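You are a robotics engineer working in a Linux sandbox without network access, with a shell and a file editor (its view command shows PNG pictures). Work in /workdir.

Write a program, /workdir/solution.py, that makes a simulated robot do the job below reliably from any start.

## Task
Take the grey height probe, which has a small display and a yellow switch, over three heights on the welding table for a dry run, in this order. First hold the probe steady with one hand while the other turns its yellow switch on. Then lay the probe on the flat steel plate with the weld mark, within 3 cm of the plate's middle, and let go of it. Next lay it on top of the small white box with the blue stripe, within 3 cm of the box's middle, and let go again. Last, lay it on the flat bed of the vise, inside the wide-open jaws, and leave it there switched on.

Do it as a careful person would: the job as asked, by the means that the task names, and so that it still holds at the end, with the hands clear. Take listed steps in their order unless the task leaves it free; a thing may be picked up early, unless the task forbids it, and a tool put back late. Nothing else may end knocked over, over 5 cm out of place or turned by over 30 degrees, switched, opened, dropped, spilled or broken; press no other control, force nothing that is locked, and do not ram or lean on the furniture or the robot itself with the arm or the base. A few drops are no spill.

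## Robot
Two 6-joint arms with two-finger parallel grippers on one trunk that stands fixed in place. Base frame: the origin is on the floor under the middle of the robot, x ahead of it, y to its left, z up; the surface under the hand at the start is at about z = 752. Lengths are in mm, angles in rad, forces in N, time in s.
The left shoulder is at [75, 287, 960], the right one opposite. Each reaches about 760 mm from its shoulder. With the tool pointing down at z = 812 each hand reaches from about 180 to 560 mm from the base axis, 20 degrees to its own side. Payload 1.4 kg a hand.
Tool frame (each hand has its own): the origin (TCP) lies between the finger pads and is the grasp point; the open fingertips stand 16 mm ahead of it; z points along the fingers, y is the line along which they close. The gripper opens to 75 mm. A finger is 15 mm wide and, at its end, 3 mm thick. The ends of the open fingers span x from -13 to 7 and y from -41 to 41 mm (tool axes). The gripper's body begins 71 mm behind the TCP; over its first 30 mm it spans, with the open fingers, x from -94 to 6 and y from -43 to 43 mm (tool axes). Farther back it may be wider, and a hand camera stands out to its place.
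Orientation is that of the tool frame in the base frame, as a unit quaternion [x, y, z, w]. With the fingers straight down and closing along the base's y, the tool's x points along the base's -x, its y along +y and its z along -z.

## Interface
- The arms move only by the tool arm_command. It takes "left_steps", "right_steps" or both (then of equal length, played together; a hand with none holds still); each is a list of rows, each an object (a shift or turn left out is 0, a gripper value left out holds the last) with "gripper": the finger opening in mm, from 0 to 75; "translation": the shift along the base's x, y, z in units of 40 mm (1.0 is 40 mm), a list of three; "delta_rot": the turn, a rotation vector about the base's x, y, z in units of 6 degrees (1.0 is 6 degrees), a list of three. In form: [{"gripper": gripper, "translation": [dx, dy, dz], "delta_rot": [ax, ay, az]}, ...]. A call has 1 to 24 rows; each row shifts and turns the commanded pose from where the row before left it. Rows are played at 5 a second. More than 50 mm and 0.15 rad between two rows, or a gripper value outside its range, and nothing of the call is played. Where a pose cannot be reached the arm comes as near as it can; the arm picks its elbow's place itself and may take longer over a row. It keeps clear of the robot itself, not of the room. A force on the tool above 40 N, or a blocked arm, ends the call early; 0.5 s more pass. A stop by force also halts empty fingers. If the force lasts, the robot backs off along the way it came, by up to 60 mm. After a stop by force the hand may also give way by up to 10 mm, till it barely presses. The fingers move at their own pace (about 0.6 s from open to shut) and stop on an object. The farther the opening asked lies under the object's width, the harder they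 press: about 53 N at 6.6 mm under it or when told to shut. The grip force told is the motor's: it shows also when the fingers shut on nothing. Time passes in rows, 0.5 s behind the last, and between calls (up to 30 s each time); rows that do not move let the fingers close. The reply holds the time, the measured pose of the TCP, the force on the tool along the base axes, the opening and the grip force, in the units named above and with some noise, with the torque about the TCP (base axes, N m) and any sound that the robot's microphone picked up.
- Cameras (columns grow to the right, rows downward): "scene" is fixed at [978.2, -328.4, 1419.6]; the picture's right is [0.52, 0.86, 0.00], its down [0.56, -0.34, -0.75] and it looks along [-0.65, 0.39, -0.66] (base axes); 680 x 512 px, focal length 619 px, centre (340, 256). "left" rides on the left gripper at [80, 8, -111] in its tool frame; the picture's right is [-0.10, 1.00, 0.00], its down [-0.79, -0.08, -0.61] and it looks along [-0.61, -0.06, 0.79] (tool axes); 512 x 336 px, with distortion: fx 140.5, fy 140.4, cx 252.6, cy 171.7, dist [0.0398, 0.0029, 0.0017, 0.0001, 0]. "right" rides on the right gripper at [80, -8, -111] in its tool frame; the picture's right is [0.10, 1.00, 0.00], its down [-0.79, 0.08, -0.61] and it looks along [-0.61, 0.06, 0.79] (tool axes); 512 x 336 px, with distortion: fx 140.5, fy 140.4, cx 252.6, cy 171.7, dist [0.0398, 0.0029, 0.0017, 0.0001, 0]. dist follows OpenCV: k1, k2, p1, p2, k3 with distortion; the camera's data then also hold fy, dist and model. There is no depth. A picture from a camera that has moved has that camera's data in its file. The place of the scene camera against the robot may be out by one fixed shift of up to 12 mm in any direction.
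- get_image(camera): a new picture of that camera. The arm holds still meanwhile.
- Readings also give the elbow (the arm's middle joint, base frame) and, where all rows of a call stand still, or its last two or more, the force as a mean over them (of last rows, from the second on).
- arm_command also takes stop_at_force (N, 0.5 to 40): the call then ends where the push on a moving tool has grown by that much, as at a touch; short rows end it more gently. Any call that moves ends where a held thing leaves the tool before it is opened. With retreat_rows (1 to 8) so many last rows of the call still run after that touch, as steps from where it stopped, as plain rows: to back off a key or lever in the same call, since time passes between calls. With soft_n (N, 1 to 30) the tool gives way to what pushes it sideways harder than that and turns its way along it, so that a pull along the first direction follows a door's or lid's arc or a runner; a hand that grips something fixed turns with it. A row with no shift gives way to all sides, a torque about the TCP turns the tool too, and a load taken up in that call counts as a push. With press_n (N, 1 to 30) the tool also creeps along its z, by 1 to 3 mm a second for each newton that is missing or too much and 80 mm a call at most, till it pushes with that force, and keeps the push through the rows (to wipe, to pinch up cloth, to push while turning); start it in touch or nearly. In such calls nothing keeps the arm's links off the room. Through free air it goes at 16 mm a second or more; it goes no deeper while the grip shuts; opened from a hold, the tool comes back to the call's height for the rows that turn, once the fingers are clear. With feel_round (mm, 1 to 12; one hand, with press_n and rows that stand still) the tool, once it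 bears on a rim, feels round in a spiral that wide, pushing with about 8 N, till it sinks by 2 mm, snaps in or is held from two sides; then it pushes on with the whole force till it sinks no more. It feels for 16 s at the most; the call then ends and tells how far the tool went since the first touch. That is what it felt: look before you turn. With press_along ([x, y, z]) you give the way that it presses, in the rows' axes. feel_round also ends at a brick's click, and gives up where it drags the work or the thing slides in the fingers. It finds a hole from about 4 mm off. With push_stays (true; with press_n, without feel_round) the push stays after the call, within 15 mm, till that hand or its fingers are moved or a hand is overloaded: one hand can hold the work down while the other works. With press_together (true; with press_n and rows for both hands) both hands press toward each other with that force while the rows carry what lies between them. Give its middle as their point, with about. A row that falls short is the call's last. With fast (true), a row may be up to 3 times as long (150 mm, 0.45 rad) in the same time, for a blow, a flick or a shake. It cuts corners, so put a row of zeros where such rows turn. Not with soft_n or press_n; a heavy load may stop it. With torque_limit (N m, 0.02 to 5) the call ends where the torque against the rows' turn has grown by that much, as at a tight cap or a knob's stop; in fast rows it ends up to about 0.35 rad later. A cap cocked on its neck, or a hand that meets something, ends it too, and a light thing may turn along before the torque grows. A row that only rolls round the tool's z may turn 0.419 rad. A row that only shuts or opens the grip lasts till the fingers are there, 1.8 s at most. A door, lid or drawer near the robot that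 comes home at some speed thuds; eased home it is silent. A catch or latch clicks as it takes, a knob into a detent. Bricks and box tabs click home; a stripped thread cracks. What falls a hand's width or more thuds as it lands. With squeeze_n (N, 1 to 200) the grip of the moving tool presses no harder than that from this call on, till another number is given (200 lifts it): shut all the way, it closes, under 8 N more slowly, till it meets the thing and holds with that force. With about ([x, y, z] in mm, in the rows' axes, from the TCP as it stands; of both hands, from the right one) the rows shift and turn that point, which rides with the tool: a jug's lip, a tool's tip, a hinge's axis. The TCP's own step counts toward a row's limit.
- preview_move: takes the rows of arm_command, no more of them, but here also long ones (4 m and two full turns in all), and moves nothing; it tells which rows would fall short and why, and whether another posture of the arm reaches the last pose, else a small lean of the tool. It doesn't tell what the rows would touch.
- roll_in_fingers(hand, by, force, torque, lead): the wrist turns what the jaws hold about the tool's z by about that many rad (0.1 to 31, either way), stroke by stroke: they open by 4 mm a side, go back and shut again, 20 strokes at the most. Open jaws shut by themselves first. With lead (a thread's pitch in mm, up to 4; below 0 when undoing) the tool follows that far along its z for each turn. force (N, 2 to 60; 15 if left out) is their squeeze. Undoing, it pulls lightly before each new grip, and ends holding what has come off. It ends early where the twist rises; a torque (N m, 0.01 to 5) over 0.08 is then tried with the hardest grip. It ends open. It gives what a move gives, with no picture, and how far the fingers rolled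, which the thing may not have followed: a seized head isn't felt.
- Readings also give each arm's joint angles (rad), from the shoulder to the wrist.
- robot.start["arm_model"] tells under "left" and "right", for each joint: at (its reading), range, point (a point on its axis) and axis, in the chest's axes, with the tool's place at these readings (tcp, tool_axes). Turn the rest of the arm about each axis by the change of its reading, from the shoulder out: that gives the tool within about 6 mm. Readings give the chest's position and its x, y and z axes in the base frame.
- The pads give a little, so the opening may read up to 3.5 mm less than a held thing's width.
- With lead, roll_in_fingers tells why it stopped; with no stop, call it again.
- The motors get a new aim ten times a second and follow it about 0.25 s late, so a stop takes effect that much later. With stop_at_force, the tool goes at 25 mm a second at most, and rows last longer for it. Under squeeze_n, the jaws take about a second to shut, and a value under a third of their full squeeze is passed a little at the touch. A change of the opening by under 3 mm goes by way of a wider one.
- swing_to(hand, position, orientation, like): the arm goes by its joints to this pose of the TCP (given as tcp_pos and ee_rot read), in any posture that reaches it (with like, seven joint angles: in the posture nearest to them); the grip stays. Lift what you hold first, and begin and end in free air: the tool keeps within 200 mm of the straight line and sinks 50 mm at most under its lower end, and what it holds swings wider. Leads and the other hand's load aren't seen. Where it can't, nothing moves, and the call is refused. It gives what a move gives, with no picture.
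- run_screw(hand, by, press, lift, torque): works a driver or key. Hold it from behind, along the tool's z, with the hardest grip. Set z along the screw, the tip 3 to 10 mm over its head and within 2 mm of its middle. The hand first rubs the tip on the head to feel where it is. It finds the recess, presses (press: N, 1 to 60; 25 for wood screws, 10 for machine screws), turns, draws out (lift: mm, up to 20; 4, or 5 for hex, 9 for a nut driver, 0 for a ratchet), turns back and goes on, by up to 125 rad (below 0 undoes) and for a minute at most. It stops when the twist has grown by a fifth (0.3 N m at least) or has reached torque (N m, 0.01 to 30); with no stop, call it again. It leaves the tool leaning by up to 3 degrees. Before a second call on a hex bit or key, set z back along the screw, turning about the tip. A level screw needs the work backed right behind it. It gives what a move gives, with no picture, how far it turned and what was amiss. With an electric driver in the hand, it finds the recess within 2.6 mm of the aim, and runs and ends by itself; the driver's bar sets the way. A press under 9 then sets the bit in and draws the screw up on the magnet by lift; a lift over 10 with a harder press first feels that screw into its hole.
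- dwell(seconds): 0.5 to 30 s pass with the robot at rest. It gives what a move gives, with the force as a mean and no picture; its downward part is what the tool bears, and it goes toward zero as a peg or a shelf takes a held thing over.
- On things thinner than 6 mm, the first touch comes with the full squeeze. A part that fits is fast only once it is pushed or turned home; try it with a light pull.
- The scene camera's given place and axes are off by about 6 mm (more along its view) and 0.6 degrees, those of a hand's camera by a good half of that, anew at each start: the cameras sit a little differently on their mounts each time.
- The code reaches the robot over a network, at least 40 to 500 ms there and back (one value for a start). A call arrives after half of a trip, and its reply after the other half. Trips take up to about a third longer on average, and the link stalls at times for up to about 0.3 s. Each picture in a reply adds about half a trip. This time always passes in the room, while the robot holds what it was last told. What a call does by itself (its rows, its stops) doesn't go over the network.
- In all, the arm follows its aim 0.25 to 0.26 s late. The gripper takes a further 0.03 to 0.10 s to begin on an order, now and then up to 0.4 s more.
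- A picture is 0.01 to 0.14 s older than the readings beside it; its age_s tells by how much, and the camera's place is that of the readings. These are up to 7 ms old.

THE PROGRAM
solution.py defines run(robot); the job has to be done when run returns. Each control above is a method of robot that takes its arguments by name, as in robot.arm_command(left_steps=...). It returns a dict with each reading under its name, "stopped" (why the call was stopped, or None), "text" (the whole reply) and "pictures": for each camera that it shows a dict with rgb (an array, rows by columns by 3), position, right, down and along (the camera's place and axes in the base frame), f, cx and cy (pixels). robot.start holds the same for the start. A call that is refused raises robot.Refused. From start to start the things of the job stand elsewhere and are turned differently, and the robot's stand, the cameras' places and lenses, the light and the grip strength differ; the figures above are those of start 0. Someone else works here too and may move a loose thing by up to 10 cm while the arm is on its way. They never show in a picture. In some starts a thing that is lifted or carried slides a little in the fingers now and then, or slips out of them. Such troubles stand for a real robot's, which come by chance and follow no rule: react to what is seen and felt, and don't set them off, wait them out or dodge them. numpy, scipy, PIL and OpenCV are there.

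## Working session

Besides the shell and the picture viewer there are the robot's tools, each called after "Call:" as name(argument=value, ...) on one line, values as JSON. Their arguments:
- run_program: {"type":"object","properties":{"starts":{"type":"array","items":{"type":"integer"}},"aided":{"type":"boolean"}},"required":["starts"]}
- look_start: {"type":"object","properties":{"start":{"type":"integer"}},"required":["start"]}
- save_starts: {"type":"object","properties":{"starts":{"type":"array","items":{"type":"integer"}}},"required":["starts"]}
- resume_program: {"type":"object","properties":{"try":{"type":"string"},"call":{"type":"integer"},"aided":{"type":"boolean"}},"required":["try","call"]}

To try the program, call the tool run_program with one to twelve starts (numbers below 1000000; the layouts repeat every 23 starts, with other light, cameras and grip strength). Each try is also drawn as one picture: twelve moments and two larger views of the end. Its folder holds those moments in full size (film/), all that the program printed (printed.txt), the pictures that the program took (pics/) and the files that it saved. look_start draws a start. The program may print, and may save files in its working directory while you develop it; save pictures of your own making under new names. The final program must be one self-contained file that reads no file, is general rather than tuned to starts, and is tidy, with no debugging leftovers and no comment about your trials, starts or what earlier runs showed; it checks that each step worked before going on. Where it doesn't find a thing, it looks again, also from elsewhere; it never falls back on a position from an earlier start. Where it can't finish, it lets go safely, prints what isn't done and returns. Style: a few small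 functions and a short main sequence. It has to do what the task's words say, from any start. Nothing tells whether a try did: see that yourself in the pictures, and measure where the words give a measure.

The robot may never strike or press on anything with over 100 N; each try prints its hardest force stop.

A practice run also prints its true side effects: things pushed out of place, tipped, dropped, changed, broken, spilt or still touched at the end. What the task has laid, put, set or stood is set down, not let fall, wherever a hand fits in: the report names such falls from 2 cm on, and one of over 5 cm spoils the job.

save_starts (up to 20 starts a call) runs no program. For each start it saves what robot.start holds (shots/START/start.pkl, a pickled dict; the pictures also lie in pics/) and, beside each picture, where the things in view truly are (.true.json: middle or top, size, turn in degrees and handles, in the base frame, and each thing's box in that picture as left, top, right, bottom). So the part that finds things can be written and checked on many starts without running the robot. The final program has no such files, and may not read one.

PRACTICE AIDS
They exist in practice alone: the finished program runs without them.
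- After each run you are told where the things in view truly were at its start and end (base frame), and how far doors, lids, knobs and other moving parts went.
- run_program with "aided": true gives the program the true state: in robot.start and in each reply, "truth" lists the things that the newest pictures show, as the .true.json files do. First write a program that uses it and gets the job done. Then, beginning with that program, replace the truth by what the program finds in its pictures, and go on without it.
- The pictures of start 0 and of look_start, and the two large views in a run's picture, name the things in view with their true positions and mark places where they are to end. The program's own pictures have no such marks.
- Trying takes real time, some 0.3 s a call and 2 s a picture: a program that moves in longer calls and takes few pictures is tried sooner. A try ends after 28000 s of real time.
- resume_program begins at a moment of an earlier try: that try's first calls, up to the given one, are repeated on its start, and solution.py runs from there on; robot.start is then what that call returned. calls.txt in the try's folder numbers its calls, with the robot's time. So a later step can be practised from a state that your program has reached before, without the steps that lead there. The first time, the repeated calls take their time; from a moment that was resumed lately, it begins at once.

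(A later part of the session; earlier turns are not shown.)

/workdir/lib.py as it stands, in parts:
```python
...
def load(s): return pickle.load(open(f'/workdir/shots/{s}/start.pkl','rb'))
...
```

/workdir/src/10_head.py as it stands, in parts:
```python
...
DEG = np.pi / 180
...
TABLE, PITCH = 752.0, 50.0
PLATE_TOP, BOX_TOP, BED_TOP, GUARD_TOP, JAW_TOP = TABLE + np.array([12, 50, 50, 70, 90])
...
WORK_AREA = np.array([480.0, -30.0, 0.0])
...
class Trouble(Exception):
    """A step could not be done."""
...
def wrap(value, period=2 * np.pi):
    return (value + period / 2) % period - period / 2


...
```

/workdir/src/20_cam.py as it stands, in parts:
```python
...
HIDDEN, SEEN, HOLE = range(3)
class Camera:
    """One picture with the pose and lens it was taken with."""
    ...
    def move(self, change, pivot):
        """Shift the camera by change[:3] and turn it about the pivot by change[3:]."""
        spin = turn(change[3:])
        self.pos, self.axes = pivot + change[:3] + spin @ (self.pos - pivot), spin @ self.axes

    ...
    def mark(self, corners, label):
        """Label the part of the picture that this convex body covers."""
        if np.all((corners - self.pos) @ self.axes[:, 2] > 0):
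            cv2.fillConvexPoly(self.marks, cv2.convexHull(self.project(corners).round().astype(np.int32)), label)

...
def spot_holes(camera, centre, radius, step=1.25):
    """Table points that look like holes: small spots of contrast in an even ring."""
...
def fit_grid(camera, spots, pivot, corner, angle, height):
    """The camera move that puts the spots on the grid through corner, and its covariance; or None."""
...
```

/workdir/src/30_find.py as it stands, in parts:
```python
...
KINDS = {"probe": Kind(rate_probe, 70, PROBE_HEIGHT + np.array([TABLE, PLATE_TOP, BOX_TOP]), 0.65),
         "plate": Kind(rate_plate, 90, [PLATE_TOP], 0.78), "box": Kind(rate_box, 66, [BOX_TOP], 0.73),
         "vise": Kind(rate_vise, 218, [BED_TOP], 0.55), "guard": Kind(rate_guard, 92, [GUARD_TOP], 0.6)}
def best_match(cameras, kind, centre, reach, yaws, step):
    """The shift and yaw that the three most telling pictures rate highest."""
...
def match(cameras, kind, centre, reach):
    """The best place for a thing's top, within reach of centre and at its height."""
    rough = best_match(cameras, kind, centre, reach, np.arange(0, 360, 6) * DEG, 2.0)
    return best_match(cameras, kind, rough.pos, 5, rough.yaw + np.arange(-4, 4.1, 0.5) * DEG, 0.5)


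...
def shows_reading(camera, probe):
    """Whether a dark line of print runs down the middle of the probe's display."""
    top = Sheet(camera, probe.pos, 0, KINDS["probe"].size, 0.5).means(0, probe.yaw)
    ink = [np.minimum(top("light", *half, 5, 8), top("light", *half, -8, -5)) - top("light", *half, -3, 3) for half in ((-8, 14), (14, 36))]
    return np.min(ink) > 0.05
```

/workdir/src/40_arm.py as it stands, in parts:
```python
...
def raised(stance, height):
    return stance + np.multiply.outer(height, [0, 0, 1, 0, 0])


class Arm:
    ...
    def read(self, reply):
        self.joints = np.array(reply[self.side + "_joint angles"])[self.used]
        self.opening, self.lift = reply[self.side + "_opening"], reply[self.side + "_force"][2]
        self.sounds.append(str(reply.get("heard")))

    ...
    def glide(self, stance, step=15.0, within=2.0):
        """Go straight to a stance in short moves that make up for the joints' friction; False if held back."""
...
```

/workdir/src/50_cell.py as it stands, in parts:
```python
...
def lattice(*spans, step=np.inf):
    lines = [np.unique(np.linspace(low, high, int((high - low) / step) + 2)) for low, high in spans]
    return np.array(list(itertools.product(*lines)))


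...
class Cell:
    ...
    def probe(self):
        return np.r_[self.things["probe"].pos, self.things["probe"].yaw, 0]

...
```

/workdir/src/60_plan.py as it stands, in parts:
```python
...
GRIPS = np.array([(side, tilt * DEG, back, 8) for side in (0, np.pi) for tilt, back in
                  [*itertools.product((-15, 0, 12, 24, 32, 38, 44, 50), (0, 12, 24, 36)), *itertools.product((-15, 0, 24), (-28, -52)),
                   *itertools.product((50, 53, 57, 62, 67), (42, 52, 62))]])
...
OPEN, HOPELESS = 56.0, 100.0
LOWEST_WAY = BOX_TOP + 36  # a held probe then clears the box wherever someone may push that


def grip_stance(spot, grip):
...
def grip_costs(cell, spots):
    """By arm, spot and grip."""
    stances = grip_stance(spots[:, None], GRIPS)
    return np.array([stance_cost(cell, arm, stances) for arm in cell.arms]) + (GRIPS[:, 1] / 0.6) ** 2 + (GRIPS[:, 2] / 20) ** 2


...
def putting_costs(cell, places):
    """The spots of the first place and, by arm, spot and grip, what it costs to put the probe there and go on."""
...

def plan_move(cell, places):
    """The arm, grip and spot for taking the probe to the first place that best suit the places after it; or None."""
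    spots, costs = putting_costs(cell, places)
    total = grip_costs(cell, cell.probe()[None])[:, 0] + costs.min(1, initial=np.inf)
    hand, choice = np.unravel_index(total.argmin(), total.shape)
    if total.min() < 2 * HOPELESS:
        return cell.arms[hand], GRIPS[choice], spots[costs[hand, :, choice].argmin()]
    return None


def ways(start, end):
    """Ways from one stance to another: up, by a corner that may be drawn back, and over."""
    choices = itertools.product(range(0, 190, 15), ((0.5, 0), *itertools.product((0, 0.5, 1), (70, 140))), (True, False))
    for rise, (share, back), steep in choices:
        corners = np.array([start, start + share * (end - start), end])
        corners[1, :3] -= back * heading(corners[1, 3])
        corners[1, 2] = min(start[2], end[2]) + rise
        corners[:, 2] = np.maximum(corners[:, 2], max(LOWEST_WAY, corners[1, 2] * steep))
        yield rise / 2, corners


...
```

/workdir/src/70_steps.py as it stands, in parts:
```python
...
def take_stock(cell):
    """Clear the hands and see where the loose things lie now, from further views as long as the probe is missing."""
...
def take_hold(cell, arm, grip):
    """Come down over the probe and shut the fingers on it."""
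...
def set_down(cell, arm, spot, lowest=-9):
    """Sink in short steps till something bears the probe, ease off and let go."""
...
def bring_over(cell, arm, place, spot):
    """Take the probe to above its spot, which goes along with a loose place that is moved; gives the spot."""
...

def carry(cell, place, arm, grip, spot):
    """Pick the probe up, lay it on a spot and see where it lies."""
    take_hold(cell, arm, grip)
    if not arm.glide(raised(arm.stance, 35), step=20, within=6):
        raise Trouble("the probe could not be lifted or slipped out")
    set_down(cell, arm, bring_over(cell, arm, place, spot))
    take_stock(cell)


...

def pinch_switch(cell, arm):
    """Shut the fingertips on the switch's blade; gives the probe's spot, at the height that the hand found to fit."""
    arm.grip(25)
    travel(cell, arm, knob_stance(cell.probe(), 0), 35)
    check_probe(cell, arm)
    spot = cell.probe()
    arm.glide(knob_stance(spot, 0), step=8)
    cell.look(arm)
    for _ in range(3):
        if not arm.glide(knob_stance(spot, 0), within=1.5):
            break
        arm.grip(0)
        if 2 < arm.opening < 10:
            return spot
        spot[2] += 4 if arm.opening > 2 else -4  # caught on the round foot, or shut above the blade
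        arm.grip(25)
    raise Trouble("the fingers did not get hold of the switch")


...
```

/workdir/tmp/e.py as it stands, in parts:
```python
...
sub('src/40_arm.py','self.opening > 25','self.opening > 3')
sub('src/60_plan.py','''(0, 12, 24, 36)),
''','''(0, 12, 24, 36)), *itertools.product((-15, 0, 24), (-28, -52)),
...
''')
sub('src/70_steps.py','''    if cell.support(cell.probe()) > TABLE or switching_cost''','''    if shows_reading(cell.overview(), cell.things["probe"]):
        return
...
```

```bash
cd /workdir; cat lib.py | head -60; cat ds.py | head -120; cat build.py; cat dev.py
```

```text
import numpy as np, cv2, json, pickle
from scipy.spatial.transform import Rotation as Rot
from scipy.optimize import least_squares
np.set_printoptions(precision=2,suppress=True,linewidth=200)
def load(s): return pickle.load(open(f'/workdir/shots/{s}/start.pkl','rb'))
def truth(s):
    T={}
    for c in ['left','right','scene']:
        for t in json.load(open(f'/workdir/shots/{s}/pics/000_{c}.true.json'))['things']:
            T[t['name']]=t
    return T
def rv(v): return cv2.Rodrigues(np.asarray(v,float))[0]
def Rz(a): return rv([0,0,a])
def Ry(a): return rv([0,a,0])
def Rx(a): return rv([a,0,0])
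DOWN=np.diag([-1.,1,-1])
def tool(yaw,tilt): return Rz(yaw)@Ry(-tilt)@DOWN
class Arm:
    def __init__(s,start,hand):
        m=start['arm_model'][hand]; k=[0,1,3,4,5,6]
        s.at=np.array(m['at'])[k]; s.rng=np.array(m['range'])[k]
        s.pt=np.array(m['point'])[k]+start['chest position']; s.ax=np.array(m['axis'])[k]
        s.ax/=np.linalg.norm(s.ax,axis=1)[:,None]
        s.tcp=np.array(m['tcp'])+start['chest position']; s.R=np.array(m['tool_axes']).T
    def fk(s,q):
        R=np.eye(3); t=np.zeros(3); P=[];A=[];F=[]
        for i in range(6):
            P.append(R@s.pt[i]+t); A.append(R@s.ax[i])
            r=rv(s.ax[i]*(q[i]-s.at[i]))
            t=t+R@(s.pt[i]-r@s.pt[i]); R=R@r; F.append((R,t))
        return R@s.tcp+t,R@s.R,np.array(P),np.array(A)
    def ik(s,p,R,q=None):
        q=s.at.copy() if q is None else q.copy()
        for it in range(60):
            pp,RR,P,A=s.fk(q)
            e=np.r_[p-pp,200*cv2.Rodrigues(R@RR.T)[0].ravel()]
            if np.linalg.norm(e)<0.3: break
            J=np.vstack([np.cross(A,pp-P).T,200*A.T])
            d=np.linalg.solve(J.T@J+100*np.eye(6),J.T@e)
            q=np.clip(q+d*min(1,0.4/np.abs(d).max()),s.rng[:,0],s.rng[:,1])
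        return q,np.linalg.norm(e)
class Cam:
    def __init__(s,p):
        s.rgb=p['rgb']; s.p=np.array(p['position'],float)
        u,_,vt=np.linalg.svd(np.array([p['right'],p['down'],p['along']],float).T); s.R=u@vt
        s.f=np.array([p['f'],p.get('fy',p['f'])]); s.c=np.array([p['cx'],p['cy']]); s.d=np.array(p.get('dist',np.zeros(5)),float)
    def proj(s,P):
        q=(np.asarray(P,float)-s.p)@s.R
        z=np.maximum(q[...,2],1e-3); x=np.clip(q[...,0]/z,-4,4); y=np.clip(q[...,1]/z,-4,4)
        r=x*x+y*y; k1,k2,p1,p2,_=s.d; g=1+k1*r+k2*r*r
        uv=np.stack([x*g+2*p1*x*y+p2*(r+2*x*x),y*g+p1*(r+2*y*y)+2*p2*x*y],-1)*s.f+s.c-0.5
        uv[q[...,2]<1]=-999
        return uv
    def ray(s,uv):
        K=np.array([[s.f[0],0,s.c[0]-.5],[0,s.f[1],s.c[1]-.5],[0,0,1]])
        n=cv2.undistortPointsIter(np.asarray(uv,float).reshape(-1,1,2),K,s.d,None,None,(3,30,1e-8)).reshape(-1,2)
        return np.c_[n,np.ones(len(n))]@s.R.T
    def onz(s,uv,z):
        r=s.ray(uv); return s.p+r*((z-s.p[2])/r[:,2])[:,None]
    def top(s,z,x0,x1,y0,y1,res=1.):
"""datasets: calibrated cameras with truth"""
import sys,time,glob,pickle,os
from lib import load,truth
exec(''.join(open(f).read() for f in sorted(glob.glob('/workdir/src/[0-9]*.py'))))
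np.set_printoptions(precision=2,suppress=True,linewidth=200)
NM={'probe':'laser height probe','plate':'weld test plate','box':'nozzle box','vise':'vise bed','guard':'clear spatter guard'}
def things_of(T,corner):
    out={}
    for k,n in NM.items():
        if n not in T: continue
        t=T[n]; p=np.array(t.get('centre',t.get('top')),float)+np.r_[wrap(corner-[23,20],50),0]; y=t['yaw']*DEG
        if k=='vise': p=p+[0,-13.5,0]; y+=np.pi
        if k=='guard': p=p-17*heading(y+np.pi/2)
        p[2]=p[2]+15 if k=='probe' else KINDS[k].tops[0]; out[k]=Thing(p,y,t.get('tilt') or 0)
    return out
def mark_holes(c,corner):
    spots=spot_holes(c,*((WORK_AREA,600) if c.name=='scene' else (c.pos+[100,0,0],400)))
    for h in spots[np.hypot(*wrap(spots[:,:2]-corner,PITCH).T)<3.5]: c.mark(h+lattice((-4,4),(-4,4),(0,0)),HOLE)
def run_cases(d):
    """yields (call, kind, believed things, true things, cameras, reply)"""
    from pv import pics
    P,C,L=pics(d); T={}; Ts=[]
    for c in C:
        for t in c[2].get('truth') or []: T[t['name']]=t
        Ts.append(dict(T))
    cam=Camera(dict(rgb=cv2.imread(P[1])[...,::-1],**__import__('json').load(open(P[1][:-3]+'json'))))
    corner=-fit_grid(cam,spot_holes(cam,WORK_AREA,600),cam.pos,0,2*DEG,24)[0][:2]
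    for call,kind,things,cams in L:
        cs=[]
        for c in cams:
            o=Camera.__new__(Camera); o.__dict__.update(c); o.rgb=np.ascontiguousarray(cv2.imread(P[c['rgb'][0]])[...,::-1]); o.name=c['rgb'][1]
            o.marks=cv2.imdecode(c['marks'],0) if 'marks' in c else np.unpackbits(c['clear'])[:o.rgb.shape[0]*o.rgb.shape[1]].reshape(o.rgb.shape[:2]); cs.append(o)
            if 'clear' in c: mark_holes(o,corner)
        yield call,kind,{a:Thing(*b) for a,b in things.items()},things_of({**Ts[-1],**Ts[call-1]},corner),cs,C[call-1][2]
def start_case(s):
    f=f'/workdir/tmp/cal{s}.pkl'; st=load(s); cams=[Camera(st['pictures'][n]) for n in('scene','left','right')]; corner=np.array([23,20.])
    if not os.path.exists(f):
        fits=[fit_grid(cams[0],spot_holes(cams[0],WORK_AREA,600),cams[0].pos,corner,2*DEG,24)]
        for c,h in zip(cams[1:],('left','right')):
            tip=np.array(st[h+'_tcp_pos']); fits.append(fit_grid(c,spot_holes(c,tip,350),tip,corner,9*DEG,15))
        pickle.dump(fits,open(f,'wb'))
    fits=pickle.load(open(f,'rb')); out=[]; T={}
    for k in range(s%23,100,23): T={**truth(k),**T}
    for c,h,fit in zip(cams,('scene','left','right'),fits):
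        if fit is None or h!='scene' and np.abs(fit[0][:3]).max()>22: continue
        if h!='scene':
            tip=pose(np.array(st[h+'_tcp_pos']),Rotation.from_quat(st[h+'_ee_rot']).as_matrix())
            for side in (1,-1): c.mark(carried(tip,np.vstack([finger_points(75),finger_points(63)])*[1,side,1]),HIDDEN)
        c.move(fit[0],c.pos if h=='scene' else np.array(st[h+'_tcp_pos'])); c.name=h; out.append(c); mark_holes(c,corner)
    return things_of(T,corner),out
import sys,glob
s=''.join(open(f).read() for f in sorted(glob.glob('/workdir/src/[0-9]*.py')))
if 'final' not in sys.argv: s+=open('/workdir/dev.py').read()
if 'drop' in sys.argv: s+=open('/workdir/dev_drop.py').read()
open('/workdir/solution.py','w').write(s); print(len(s.splitlines()),'lines')


# ================================================================ development trace
import pickle, time, traceback, functools
np.set_printoptions(precision=1, suppress=True, linewidth=220)
_LOG, _CALLS, _DEPTH, _CAMS = [], [], [0], []
def _say(*a): _LOG.append('  ' * _DEPTH[0] + ' '.join(str(x) for x in a))
def _fmt(x):
    if isinstance(x, Arm): return x.side
    if isinstance(x, Thing): return f'{x.pos} {x.yaw/DEG:.0f}d s={x.score:.2f}'
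    if isinstance(x, np.ndarray):
        if x.shape == (5,): return str(x / [1, 1, 1, DEG, DEG])
        if x.shape == (4,): return str(x[:3] / [DEG, DEG, 1])
        return '' if x.size != 15 else ''.join(str(r / [1, 1, 1, DEG, DEG]) for r in x)
    if isinstance(x, (Cell, Camera)) or isinstance(x, list) and x and isinstance(x[0], Camera): return ''
    return str(x)
def _trace(f, after=None):
    @functools.wraps(f)
    def g(*a, **k):
        if after is None: _say(f'#{len(_CALLS)}', f.__name__, *[_fmt(x) for x in a])
        _DEPTH[0] += 1
        try: r = f(*a, **k)
        except Trouble as t: _say('TROUBLE', t); raise
        finally: _DEPTH[0] -= 1
        if after: _say(f'#{len(_CALLS)}', f.__name__, after(r, *a))
        return r
    return g
for _n in ('find_things', 'take_stock', 'travel', 'take_hold', 'set_down', 'move_probe', 'switch_on', 'carry', 'pinch_switch', 'lay_on', 'clear_hands', 'let_go'):
    if _n in globals(): globals()[_n] = _trace(globals()[_n])
route = _trace(route, lambda r, *a: _fmt(r))
best_match = (lambda f: lambda c, k, p, reach, yaws, step: (lambda r: (_say(f'#{len(_CALLS)} glimpse', _fmt(r)) if len(yaws) == 3 and reach == 5 else 0, r)[1])(f(c, k, p, reach, yaws, step)))(best_match)
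shows_reading = _trace(shows_reading, lambda r, *a: r)
Arm.glide = _trace(Arm.glide, lambda r, s, *a: f'{s.side} {_fmt(s.stance)} {r} miss {s.miss()[:3]} {s.miss()[3:]/DEG}')
Arm.grip = _trace(Arm.grip, lambda r, s, *a: f'{s.side} {a} -> {s.opening}')
Arm.learn = _trace(Arm.learn, lambda r, s, m, n, g: f'{s.side} {r} {m[:3]} {m[3:]/DEG} mount {s.error[9:12]}')
def _located(r, s, k, cams, *a):
    _CAMS.append((len(_CALLS), k, {a: tuple(b) for a, b in s.things.items()}, [dict(c.__dict__, rgb=c.number, marks=cv2.imencode('.png', c.marks)[1]) for c in cams]))
    return f'{k} ({a[1] if a else ""}) {r} ' + (_fmt(s.things[k]) if r else '') + _truth(k, s)
Cell.locate = _trace(Cell.locate, _located)
_picture = Cell.picture
def _numbered(s, name):
    c = _picture(s, name); c.number = (len(_CALLS), name); return c
Cell.picture = _numbered
_TRUE = {}
def _truth(k, s):
    t = _TRUE.get({'probe': 'laser height probe', 'plate': 'weld test plate', 'box': 'nozzle box', 'vise': 'vise bed', 'guard': 'clear spatter guard'}[k])
    if not t: return ''
    return f" TRUE {np.array(t.get('centre', t.get('top'))) + np.r_[wrap(s.corner - [23, 20], 50), 0]} {t['yaw']} tilt {t.get('tilt')} sw {_TRUE.get('probe switch', {}).get('now')}"
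class _Robot:
    def __init__(s, r): s.r, s.start, s.Refused = r, r.start, r.Refused
    def __getattr__(s, n):
        def call(**k):
            r = getattr(s.r, n)(**k)
            _CALLS.append((n, k, {a: b for a, b in r.items() if a != 'pictures'}))
            for t in r.get('truth') or []: _TRUE[t['name']] = t
            extra = [l for l in r['text'].split('\n') if l and (l.split(':')[0] not in r or l.split(':')[0] in ('stopped', 'sound')) and 'joints allow' not in l and l != 'taken']
            extra += [f'{a}: {r[a]}' for a in ('stopped', 'heard') if r.get(a)]
            if extra: _say(f'#{len(_CALLS)} t={r.get("time")} !!', extra)
            return r
        return call
_run = run
def run(robot):
    t = time.process_time()
    try: _run(_Robot(robot))
    except Exception: _say(traceback.format_exc()); print('EXC', traceback.format_exc().splitlines()[-1])
    _say('cpu', time.process_time() - t)
    open('trace.txt', 'w').write('\n'.join(_LOG) + '\n'); pickle.dump((_CALLS, _CAMS), open('calls.pkl', 'wb'))
```

```bash
cd /workdir; for s in 100 101 102 103; do echo == $s; awk '{print $4}' runs/022_start$s/calls.txt | sort | uniq -c | tr '\n' ' '; echo; awk 'NF>4' runs/022_start$s/calls.txt | head; done; cat runs/022_start100/pics/031_scene.json; ls runs/022_start100/pics/*scene.png | xargs -n1 basename | tr '\n' ' '
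```

```text
== 100
    221 arm_command      53 get_image 
== 101
    242 arm_command      58 get_image 
== 102
    224 arm_command      53 get_image 
== 103
    218 arm_command       4 dwell      56 get_image 
{"position": [469.5, -533.9, 1565.3], "right": [0.9963, 0.0857, 0.0], "down": [0.0629, -0.7312, -0.6792], "along": [-0.0582, 0.6767, -0.7339], "f": 605.8, "cx": 340.0, "cy": 256.0, "age_s": 0.062}000_scene.png 001_scene.png 031_scene.png 032_scene.png 038_scene.png 095_scene.png 100_scene.png 113_scene.png 150_scene.png 151_scene.png 157_scene.png 172_scene.png 175_scene.png 210_scene.png 214_scene.png 225_scene.png 228_scene.png 256_scene.png 260_scene.png 303_scene.png 304_scene.png 
```

View /workdir/runs/022_start101/film.png

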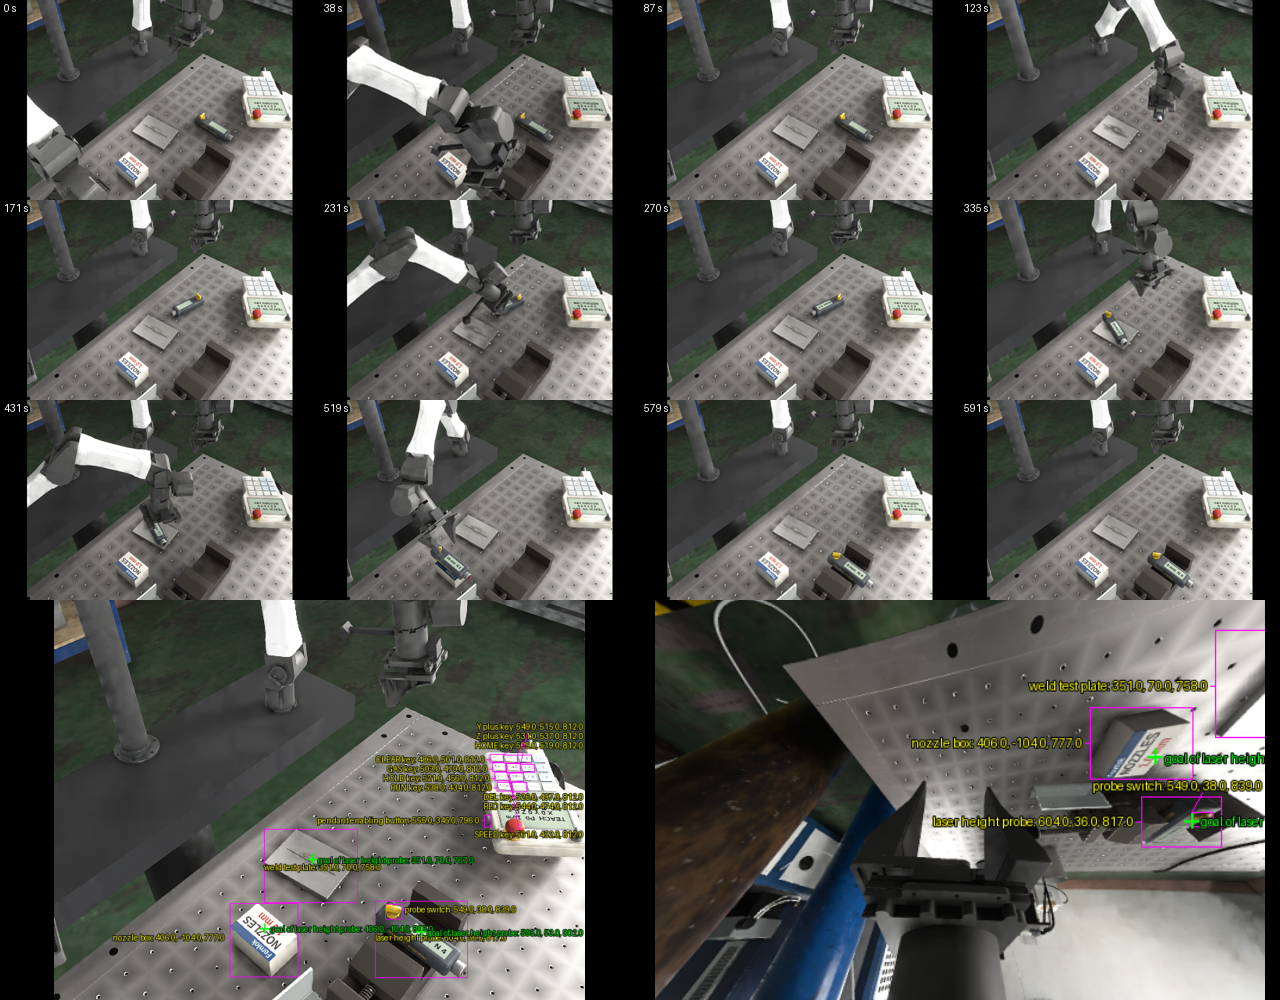

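```bash
cd /workdir; cat > chk.py <<'EOF'
"""offline check of unaided runs: python3 chk.py RUN  -> probe track in the scene pictures, offsets on plate / box, and a contact sheet"""
import sys,glob,json,os
from multiprocessing import Pool
exec(''.join(open(f).read() for f in sorted(glob.glob('/workdir/src/[0-9]*.py'))))
np.set_printoptions(precision=0,suppress=True,linewidth=200)
def cam_of(f): return Camera(dict(rgb=cv2.imread(f)[...,::-1],**json.load(open(f[:-3]+'json'))))
def check(d):
    F=sorted(glob.glob(d+'/pics/*_scene.png'))[1:]
    c=cam_of(F[0]); fit=fit_grid(c,spot_holes(c,WORK_AREA,600),c.pos,np.array([23,20.]),2*DEG,24)[0]
    rows=[]
    for f in F[1:]:
        c=cam_of(f); c.move(fit,c.pos); spots=spot_holes(c,WORK_AREA,600)
        for h in spots[np.hypot(*wrap(spots[:,:2]-[23,20],PITCH).T)<3.5]: c.mark(h+lattice((-4,4),(-4,4),(0,0)),HOLE)
        T={k:best_match([c],k,np.r_[WORK_AREA[:2],KINDS[k].tops[0]],330,np.arange(0,360,6)*DEG,2.5) for k in ('plate','box','probe')}
        rows.append((os.path.basename(f)[:3],c,T))
    out=[]; last={}; tiles=[]; seen={}
    for n,c,T in rows:
        for k,l in (('plate',.72),('box',.7)):
            if T[k].score>l: last[k]=match([c],k,T[k].pos,6); seen[k]=n
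        p=T['probe']
        if p.score<.4: out.append(f'{n}:-'); continue
        ray=p.pos-c.pos; on='table'; P=p
        for k,z,r in (('plate',PLATE_TOP,60),('box',BOX_TOP,50)):
            q=c.pos+ray*(z+30-c.pos[2])/ray[2]
            if k in last and np.hypot(*(q-last[k].pos)[:2])<r: on=k; P=match([c],'probe',q,12)
        if on=='table' and n==rows[-1][0]: on='end'; P=match([c],'probe',c.pos+ray*(BED_TOP+30-c.pos[2])/ray[2],12)
        if on=='table': P=match([c],'probe',p.pos,6)
        off=f' off {np.hypot(*(P.pos-last[on].pos)[:2]):.0f}' if on in last else f' {P.pos[:2]}'
        out.append(f'{n}:{on}{off}{" ON" if shows_reading(c,P) else ""}')
    return os.path.basename(d)+'  '+' | '.join(out)
if __name__=='__main__':
    D=[d for a in sys.argv[1:] for d in sorted(glob.glob(f'/workdir/runs/{a}*'))]
    with Pool(min(4,os.cpu_count())) as p:
        for r in p.imap(check,D): print(r,'\n')
EOF
nproc; time OMP_NUM_THREADS=1 python3 chk.py 022
```

```text
2
022_start100  031:table [680. 225.] | 032:table [680. 225.] | 038:table [680. 225.] | 095:table [315.  76.] | 100:table [315.  76.] | 113:table [328.  71.] | 150:table [317.  75.] ON | 151:table [317.  75.] ON | 157:table [319.  74.] ON | 172:- | 175:- | 210:plate off 1 ON | 214:box off 18 | 225:box off 18 | 228:- | 256:box off 3 ON | 260:box off 4 ON | 303:table [600.  87.] ON | 304:end [591.  47.] ON 

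022_start101  031:table [506. 222.] | 032:table [506. 222.] | 038:table [506. 222.] | 092:table [364. 245.] | 098:table [364. 245.] | 109:table [365. 245.] | 145:table [365. 245.] ON | 146:table [365. 245.] ON | 149:table [365. 245.] ON | 162:- | 165:- | 199:plate off 1 ON | 203:plate off 1 ON | 230:plate off 1 ON | 234:- | 248:table [ 253. -132.] | 251:table [ 314. -123.] | 280:box off 1 ON | 284:box off 0 ON | 330:table [594.  66.] ON | 331:end [604.  36.] ON 

022_start102  030:table [690. 130.] | 031:table [690. 130.] | 037:table [690. 130.] | 092:table [318.  55.] | 097:table [318.  55.] | 110:table [319.  56.] | 147:table [320.  55.] ON | 148:table [320.  55.] ON | 153:table [320.  55.] ON | 170:- | 173:- | 208:plate off 1 ON | 212:plate off 1 ON | 225:- | 228:box off 40 | 256:box off 1 ON | 261:box off 1 ON | 306:table [633.  -8.] ON | 307:end [664.  -8.] ON 

022_start103  030:table [588.  98.] | 031:table [588.  98.] | 037:table [588.  98.] | 090:table [402.   8.] | 095:box off 22 | 107:box off 21 | 149:table [402.   9.] ON | 150:table [402.   9.] ON | 154:table [403.   8.] ON | 165:box off 22 | 168:box off 22 | 202:plate off 2 ON | 205:box off 22 | 219:box off 22 | 225:- | 253:box off 4 ON | 257:- | 304:table [ 662. -126.] ON | 305:end [ 660. -154.] ON 

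real	3m2.166s
user	5m36.906s
sys	0m4.946s
```

```bash
cd /workdir; python3 - <<'EOF'
import cv2,numpy as np
fs=['runs/022_start103/pics/095_scene.png','runs/022_start103/pics/202_scene.png','runs/022_start103/pics/205_scene.png','runs/022_start103/pics/253_scene.png','runs/022_start100/pics/214_scene.png','runs/022_start102/pics/228_scene.png']
I=[cv2.resize(cv2.imread(f),(453,341)) for f in fs]
for i,f in zip(I,fs): cv2.putText(i,f[9:17]+' '+f[-13:-10],(5,18),0,.6,(0,255,255),2)
cv2.imwrite('tmp/m.png',np.vstack([np.hstack(I[:3]),np.hstack(I[3:])]))
EOF
cat t_sim.py; cat sim.sh
```

```text
"""Offline stand-in: ideal arms, true perception. usage: t_sim.py a b [v] [seed]"""
import sys,time,glob,copy
import lib
exec(open('/workdir/t_plan.py').read().split("if __name__")[0])
class Fake:
    class Refused(Exception): pass
    def __init__(s,n,seed):
        s.cell,s.front=world(n); s.start=load(n); s.T=dict(s.cell.things); s.rng=np.random.default_rng(seed*100+n); s.seed=seed
        s.A={h:lib.Arm(s.start,h) for h in('left','right')}; s.q={h:np.array(s.start[h+'_joint angles'])[[0,1,3,4,5,6]] for h in s.A}
        s.aim={h:s.A[h].fk(s.q[h])[:2] for h in s.A}; s.op={h:75. for h in s.A}; s.held=None; s.calls=0; s.rows=0; s.log=[]; s.top=0; s.room=99; s.press=0; s.slips=2 if seed else 0
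    def reply(s,stopped=None,text=''):
        s.calls+=1; r=dict(stopped=stopped,text=text,heard='click')
        for h in s.A: r[h+'_joint angles']=np.insert(s.q[h],2,0); r[h+'_opening']=s.op[h]; r[h+'_force']=[0,0,s.press if s.held and s.held[0]==h else 0]
        return r
    def dwell(s,seconds): return s.reply()
    def arm_command(s,**k):
        h='left' if 'left_steps' in k else 'right'
        for row in k[h+'_steps']:
            s.rows+=1; p,R=s.aim[h]; p=p+40*np.array(row.get('translation',[0,0,0])); R=lib.rv(6*DEG*np.array(row.get('delta_rot',[0,0,0])))@R; s.aim[h]=p,R
            if s.held and s.held[0]==h:
                F=pose(p,R)@s.held[1]; s.cell.things=s.T; low=s.cell.support(F[:3,3])+30-F[2,3]
                s.press=max(0,low)*.7
                if 0<low<30: p=p+low*UP; F[2,3]+=low
                s.T['probe']=Thing(F[:3,3],np.arctan2(F[1,0],F[0,0]),1); s.top=max(s.top,F[2,3]-782)
                if s.slips and low<-20 and s.rng.random()<0.02:
                    s.slips-=1; s.held=None; s.op[h]=0; t=s.T['probe']; q=t.pos+np.r_[s.rng.normal(0,10,2),0]; q[2]=s.cell.support(q)+30; y=t.yaw+s.rng.normal(0,.2)
                    for k in range(400):
                        if min(distance_to(b,probe_points(np.r_[q,y,0])+UP).min() for a,o in s.T.items() if a not in('probe','plate') for b in blocks_of({a:o}))>0: break
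                        q=t.pos+np.r_[s.rng.normal(0,10+k/4,2),0]; q[2]=s.cell.support(q)+30
                    s.T['probe']=Thing(q,y,1); s.log.append(f'SLIP{q}'); s.aim[h]=s.A[h].fk(s.q[h])[:2]; return s.reply('slip')
            s.q[h],e=s.A[h].ik(p,R,s.q[h])
            if e>3: s.log.append(f'REACH{e:.0f}'); s.aim[h]=s.A[h].fk(s.q[h])[:2]; return s.reply(text='out of reach')
            pts=carried(pose(p,R),hand_points(s.op[h]))
            rm,what,pi=min((distance_to(b,pts).min(),a,distance_to(b,pts).argmin()) for a,o in s.T.items() if a!='probe' for b in blocks_of({a:o}))
            if rm<min(0,s.room-1):
                import traceback; s.log.append(f"<{what}{rm:.0f} pt{hand_points(s.op[h])[pi]} {'/'.join(f.name for f in traceback.extract_stack()[-6:-3])}>")
            s.room=min(s.room,rm)
            if 'gripper' in row:
                g=row['gripper']; t=s.T['probe']; loc=(p-t.pos)@turn(t.yaw*UP)
                if g==0 and s.op[h]>41 and abs(loc[1])<8 and -15<loc[2]<0:
                    s.held=h,np.linalg.inv(pose(p,R))@pose(t.pos,turn(t.yaw*UP)); s.op[h]=39.7; s.top=0; s.log.append(f'{h[0].upper()}{np.arccos(min(1,-R[2,2]))/DEG:.0f}/{abs(loc[0]):.0f}')
                elif g==0 and 10<s.op[h]<30 and abs(loc[0]-KNOB_AT)<9: s.op[h]=5.5; s.log.append('KNOB')
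                elif g>0:
                    if s.held and s.held[0]==h: s.held=None; s.log.append(f'z{s.top:.0f}>{t.pos[:2]}{t.yaw/DEG:.0f} |')
                    s.op[h]=g
                elif s.op[h] not in(39.7,5.5): s.op[h]=0
        return s.reply()
def _ov(s):
    f=s.robot; s.corner=f.cell.corner; s.holes|=f.cell.holes
    nodes=np.dstack([(np.dstack(np.indices(s.holes.shape))-20)*PITCH+s.corner,0*s.holes])
    s.holes|=np.any([distance_to(b,nodes)<10 for b in blocks_of({'probe':f.p0})],0)&~np.any([distance_to(b,nodes)<8 for b in blocks_of(f.T)],0)
def _loc(s,kind,cameras,centre=None,reach=None):
    t=s.robot.T[kind]
    if reach and np.hypot(*(t.pos[:2]-centre[:2]))>reach: return False
    s.things[kind]=t; return True
class _Cam:
    def mark(s,c,l): pass
Cell.overview=lambda s:(_ov(s),_Cam())[1]; Cell.look=lambda s,a:_Cam(); Cell.locate=_loc
best_match=lambda c,k,p,*a: Thing(p,0,1. if np.linalg.norm(F.T['probe'].pos-p)<7 else 0.)
shows_reading=lambda *a: 'KNOB' in F.log
_init=Trouble.__init__
def _t(s,m): F.log.append('!'+('slip' if F.log and F.log[-1][:4]=='SLIP' else m)); _init(s,m)
Trouble.__init__=_t
for n in (eval(sys.argv[1])):
    F=Fake(n,int(sys.argv[2]) if sys.argv[2:] else 0); F.p0=F.T['probe']; t=time.time(); run(F)
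    print(n,' '.join(F.log),f'room{F.room:.0f} {F.calls}c {F.rows/5:.0f}s cpu{time.time()-t:.0f}',flush=True)
export OMP_NUM_THREADS=1; (python3 t_sim.py "$1[0::2]" $2 > tmp/a.txt 2>&1 &  python3 t_sim.py "$1[1::2]" $2 > tmp/b.txt 2>&1; wait); cat tmp/a.txt tmp/b.txt | sed 's/\([0-9]\)\. */\1 /g; s/\[ */[/g; s/ \]/]/g; s/ | R40\/46 KNOB z0>[^|]*|/ K/' | cut -c1-${3:-330}
```

View /workdir/tmp/m.png

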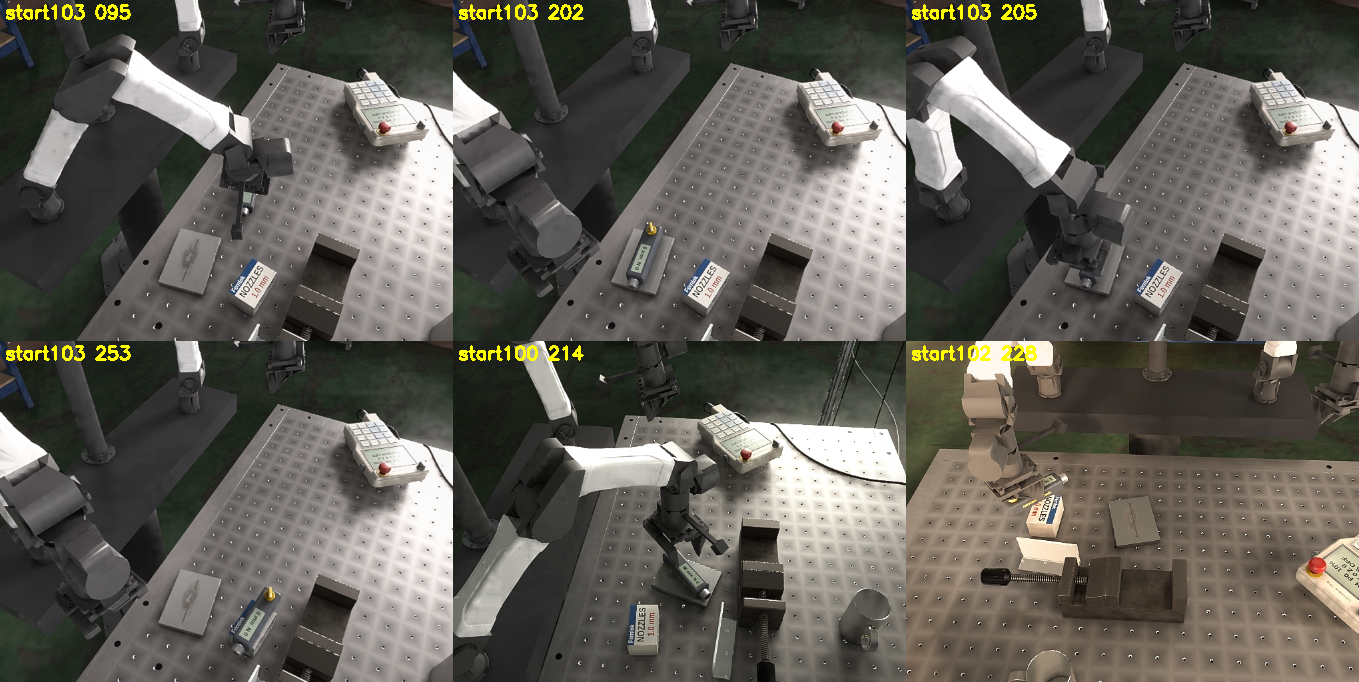

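```bash
cd /workdir; cat ed.py; cp -r src tmp/src_022; python3 - <<'EOF'
import re
p='src/60_plan.py'; s=open(p).read()
old=s[s.index('def plan_move('):s.index('def ways(')]
new='''def plan_move(cell, places):
    """The arm, grip and spot for taking the probe to the first place that best suit the places after it."""
    spots, costs = putting_costs(cell, places)
    if not len(spots):
        raise Trouble("no patch of the table was seen to be bare")
    total = grip_costs(cell, cell.probe()[None])[:, 0] + costs.min(1)
    hand, choice = np.unravel_index(total.argmin(), total.shape)
    return Plan(total.min(), cell.arms[hand], GRIPS[choice], spots[costs[hand, :, choice].argmin()])


'''
s=s.replace(old,new)
s=s.replace('''LOWEST_WAY = BOX_TOP + 36  # a held probe then clears the box wherever someone may push that
''','''LOWEST_WAY = BOX_TOP + 36  # a held probe then clears the box wherever someone may push that
Plan = namedtuple("Plan", "cost arm grip spot")
''')
open(p,'w').write(s)
p='src/70_steps.py'; s=open(p).read()
old=s[s.index('def carry('):s.index('def pinch_switch(')]
new='''def carry(cell, place, plan):
    """Pick the probe up, lay it on its spot and see where it lies."""
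    cost, arm, grip, spot = plan
    if cost > 2 * HOPELESS:
        raise Trouble(f"no hand can take the probe to the {place}")
    take_hold(cell, arm, grip)
    if not arm.glide(raised(arm.stance, 35), step=20, within=6):
        raise Trouble("the probe could not be lifted or slipped out")
    set_down(cell, arm, bring_over(cell, arm, place, spot))
    take_stock(cell)


def move_probe(cell, places):
    """Take the probe to the first place, by way of the bare table if no grip suits both ends."""
    plan = plan_move(cell, places)
    if plan.cost > HOPELESS:
        detour = plan_move(cell, ["table", *places])
        if detour.cost + HOPELESS / 2 < plan.cost:
            carry(cell, "table", detour)
            plan = plan_move(cell, places)
    carry(cell, places[0], plan)


'''
s=s.replace(old,new); open(p,'w').write(s)
p='t_sim.py'; s=open(p).read()
s=s.replace("for n in (eval(sys.argv[1])):","_pm=plan_move\ndef plan_move(c,pl):\n    r=_pm(c,pl)\n    if r.cost>40: F.log.append(f'({pl[0]}${r.cost:.0f})')\n    return r\nfor n in (eval(sys.argv[1])):")
open(p,'w').write(s)
EOF
head -12 t_plan.py | cut -c1-200; time bash sim.sh 'range(23)' 3 300
```

```text
def sub(f,a,b):
    f='/workdir/'+f; s=open(f).read(); assert a in s,(f,a); open(f,'w').write(s.replace(a,b))
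def cut(f,a,b,new):
    f='/workdir/'+f; s=open(f).read(); i=s.index(a); j=s.index(b,i) if b else len(s); open(f,'w').write(s[:i]+new+s[j:])
import sys,time,glob
from lib import load,truth
exec(''.join(open(f).read() for f in sorted(glob.glob('/workdir/src/[0-9]*.py'))))
np.set_printoptions(precision=0,suppress=True,linewidth=200)
class RB: pass
NM={'probe':'laser height probe','plate':'weld test plate','box':'nozzle box','vise':'vise bed','guard':'clear spatter guard'}
def world(s):
    r=RB(); r.start=load(s); c=Cell(r); c.corner=np.array([23,20.]); T={}
    for k in range(s%23,100,23): T={**truth(k),**T}
    for k,n in NM.items():
        if n not in T: continue
        t=T[n]; p=np.array(t.get('centre',t.get('top'))); y=t['yaw']*DEG
0 L50/36 SLIP[529 42 782] !slip L24/0 SLIP[494 37 782] !slip L12/0 z64>[480 200]-105 K L0/0 z64>[363 63]-31 | R0/0 z85>[341 -147]-84 | R50/24 z85>[645 -88]-180 | room4 251c 326s cpu45
2 L12/0 z64>[420 240]-105 K L0/0 SLIP[387 206 782] !slip L0/0 z64>[262 10]47 | R0/0 SLIP[319 -158 782] !slip R0/52 z85>[261 -184]101 | L24/0 z85>[492 -5]-180 | room1 244c 324s cpu41
4 L50/0 SLIP[601 143 782] !slip L24/12 SLIP[612 150 782] !slip L38/0 z64>[380 180]-90 K L0/0 z64>[318 -0]-93 | R1/0 z85>[377 -184]-153 | R24/12 z85>[550 -54]180 | room3 244c 304s cpu36
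6 L12/0 SLIP[495 58 782] !slip L50/0 z64>[400 200]-90 K L0/0 z64>[321 14]-53 | R0/0 SLIP[333 -27 794] !slip R24/0 z85>[355 -292]158 | R12/12 z85>[545 -171]-180 | room3 247c 310s cpu44
8 L44/0 SLIP[328 64 782] !slip L0/0 SLIP[327 56 782] !slip L0/0 z64>[320 80]-120 K R0/12 z82>[425 -12]146 | R0/0 z85>[347 -157]-84 | R50/24 z85>[592 46]-180 | room4 258c 324s cpu27
10 L50/0 SLIP[664 129 782] !slip L38/12 SLIP[466 197 782] !slip L0/0 z64>[320 40]-120 K R0/0 z64>[449 -43]-47 | R0/0 z85>[458 -248]177 | R50/24 z100>[650 -4]-180 | room4 252c 324s cpu46
12 L50/12 SLIP[726 181 782] !slip L50/12 z64>[440 140]-90 K L0/0 z64>[336 -18]-6 | R0/0 SLIP[320 -26 794] !slip R0/0 z85>[311 -174]90 | R50/24 z85>[645 -13]-0 | room4 249c 319s cpu37
14 L12/0 SLIP[477 56 782] !slip L0/0 SLIP[476 69 782] !slip L0/0 z64>[460 180]-90 K L0/0 z64>[330 112]-24 | R0/0 z85>[321 -178]-117 | L50/24 z85>[595 -16]-0 | room4 250c 324s cpu43
16 L0/0 z64>[460 180]-90 K L0/0 z64>[264 -59]-48 | R0/0 z85>[375 -214]-60 | R24/12 SLIP[517 -46 832] !slip L44/36 z85>[556 -54]0 | room4 217c 270s cpu33
18 L24/0 z64>[420 40]-120 K L0/0 z64>[292 186]103 | R24/0 SLIP[288 198 794] !slip R50/0 SLIP[294 -203 782] !slip R0/0 z85>[397 -232]-91 | L50/24 z100>[617 45]-0 | room4 248c 336s cpu34
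20 L50/0 SLIP[549 199 782] !slip L12/0 SLIP[461 224 782] !slip L0/0 z64>[360 120]-120 K L0/0 z64>[431 -19]34 | R0/12 z85>[460 -222]-58 | R50/24 z100>[645 -53]-0 | room4 249c 323s cpu41
22 L53/42 SLIP[598 63 782] !slip L32/0 z64>[400 240]-90 K L0/0 z64>[356 -83]-145 | R1/0 z85>[397 -268]-127 | R50/24 z85>[645 -152]180 | room4 222c 286s cpu22
1 L50/0 SLIP[654 83 782] !slip L38/12 SLIP[608 115 782] !slip L50/0 z64>[400 180]-75 K L0/0 z64>[287 16]14 | R0/0 z85>[425 -220]-53 | R50/24 z85>[649 -55]-0 | room4 249c 325s cpu54
3 L0/0 SLIP[436 38 782] !slip L0/24 SLIP[443 3 782] !slip L0/0 z64>[420 -40]-135 K L0/0 z64>[380 114]-2 | R24/0 z85>[372 -217]-35 | L50/24 z85>[603 -4]0 | room3 252c 334s cpu50
5 L0/0 SLIP[439 184 782] !slip L24/0 z64>[400 0]-105 K L0/0 SLIP[386 15 782] !slip R0/0 z64>[268 82]-139 | R0/0 z85>[242 -193]101 | R24/12 z85>[518 -4]-0 | room3 251c 320s cpu37
7 L0/0 z64>[440 60]-105 K L0/0 z64>[287 -52]33 | R0/0 z85>[396 -264]54 | R50/24 SLIP[461 -63 782] !slip R32/24 SLIP[557 -51 832] !slip L50/36 z85>[595 -45]0 | room4 237c 309s cpu33
9 L0/12 z64>[380 240]-105 K L0/0 SLIP[393 164 782] !slip L50/12 z64>[351 70]141 | R0/0 SLIP[411 -33 782] !slip R0/28 z85>[406 -104]149 | L50/24 z100>[595 40]180 | room4 247c 322s cpu21
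11 L50/0 z64>[400 0]-75 K R0/0 z64>[366 -223]-79 | R0/0 z85>[517 -226]-98 | R50/24 z85>[645 -156]-180 | room4 201c 244s cpu28
13 L50/0 SLIP[621 139 782] !slip L32/0 SLIP[548 165 782] !slip L12/0 z64>[380 240]-105 K L0/0 z64>[312 37]-110 | R0/0 z85>[397 -179]148 | R50/24 z85>[652 -4]180 | room4 246c 321s cpu45
15 L24/0 z64>[420 220]-90 K L0/0 z64>[380 40]14 | R12/12 z85>[533 -128]2 | R67/42 SLIP[553 -71 782] !slip (vise$166) (table$49) R50/52 z80>[421 -120]90 | (vise$44) R53/62 SLIP[430 -96 782] !slip (vise$49) R53/62 z85>[717 -4]-0 | room2 289c 368s cpu43
17 L50/0 z64>[400 0]-60 K R0/0 z64>[348 -195]146 | R0/0 z85>[436 -416]152 | R50/24 SLIP[645 -196 832] !slip R38/12 SLIP[618 -198 832] !slip R67/42 z85>[637 -196]-180 | room1 238c 311s cpu37
19 L44/12 z64>[360 -60]-120 K L0/0 z64>[370 122]-80 | R24/0 SLIP[364 118 794] !slip R50/0 SLIP[405 -219 832] !slip R0/0 z85>[369 -248]158 | L50/24 z85>[645 30]-180 | room4 247c 325s cpu32
21 L24/0 z64>[380 0]-120 K R0/0 SLIP[340 -61 782] !slip R0/12 SLIP[287 -266 794] !slip R0/0 z64>[263 -260]-104 | R0/0 z85>[421 -354]114 | R24/0 z100>[595 -224]180 | room2 246c 305s cpu39
real	7m41.388s
user	14m24.449s
sys	0m4.516s
```

```bash
cd /workdir; python3 build.py final; python3 -m pyflakes solution.py 2>&1 | head; python3 -c "import solution; print('ok')"; md5sum solution.py
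```

```text
981 lines
python3.13: No module named pyflakes
ok
296682e34338294bed190111f6a870f9  solution.py
```

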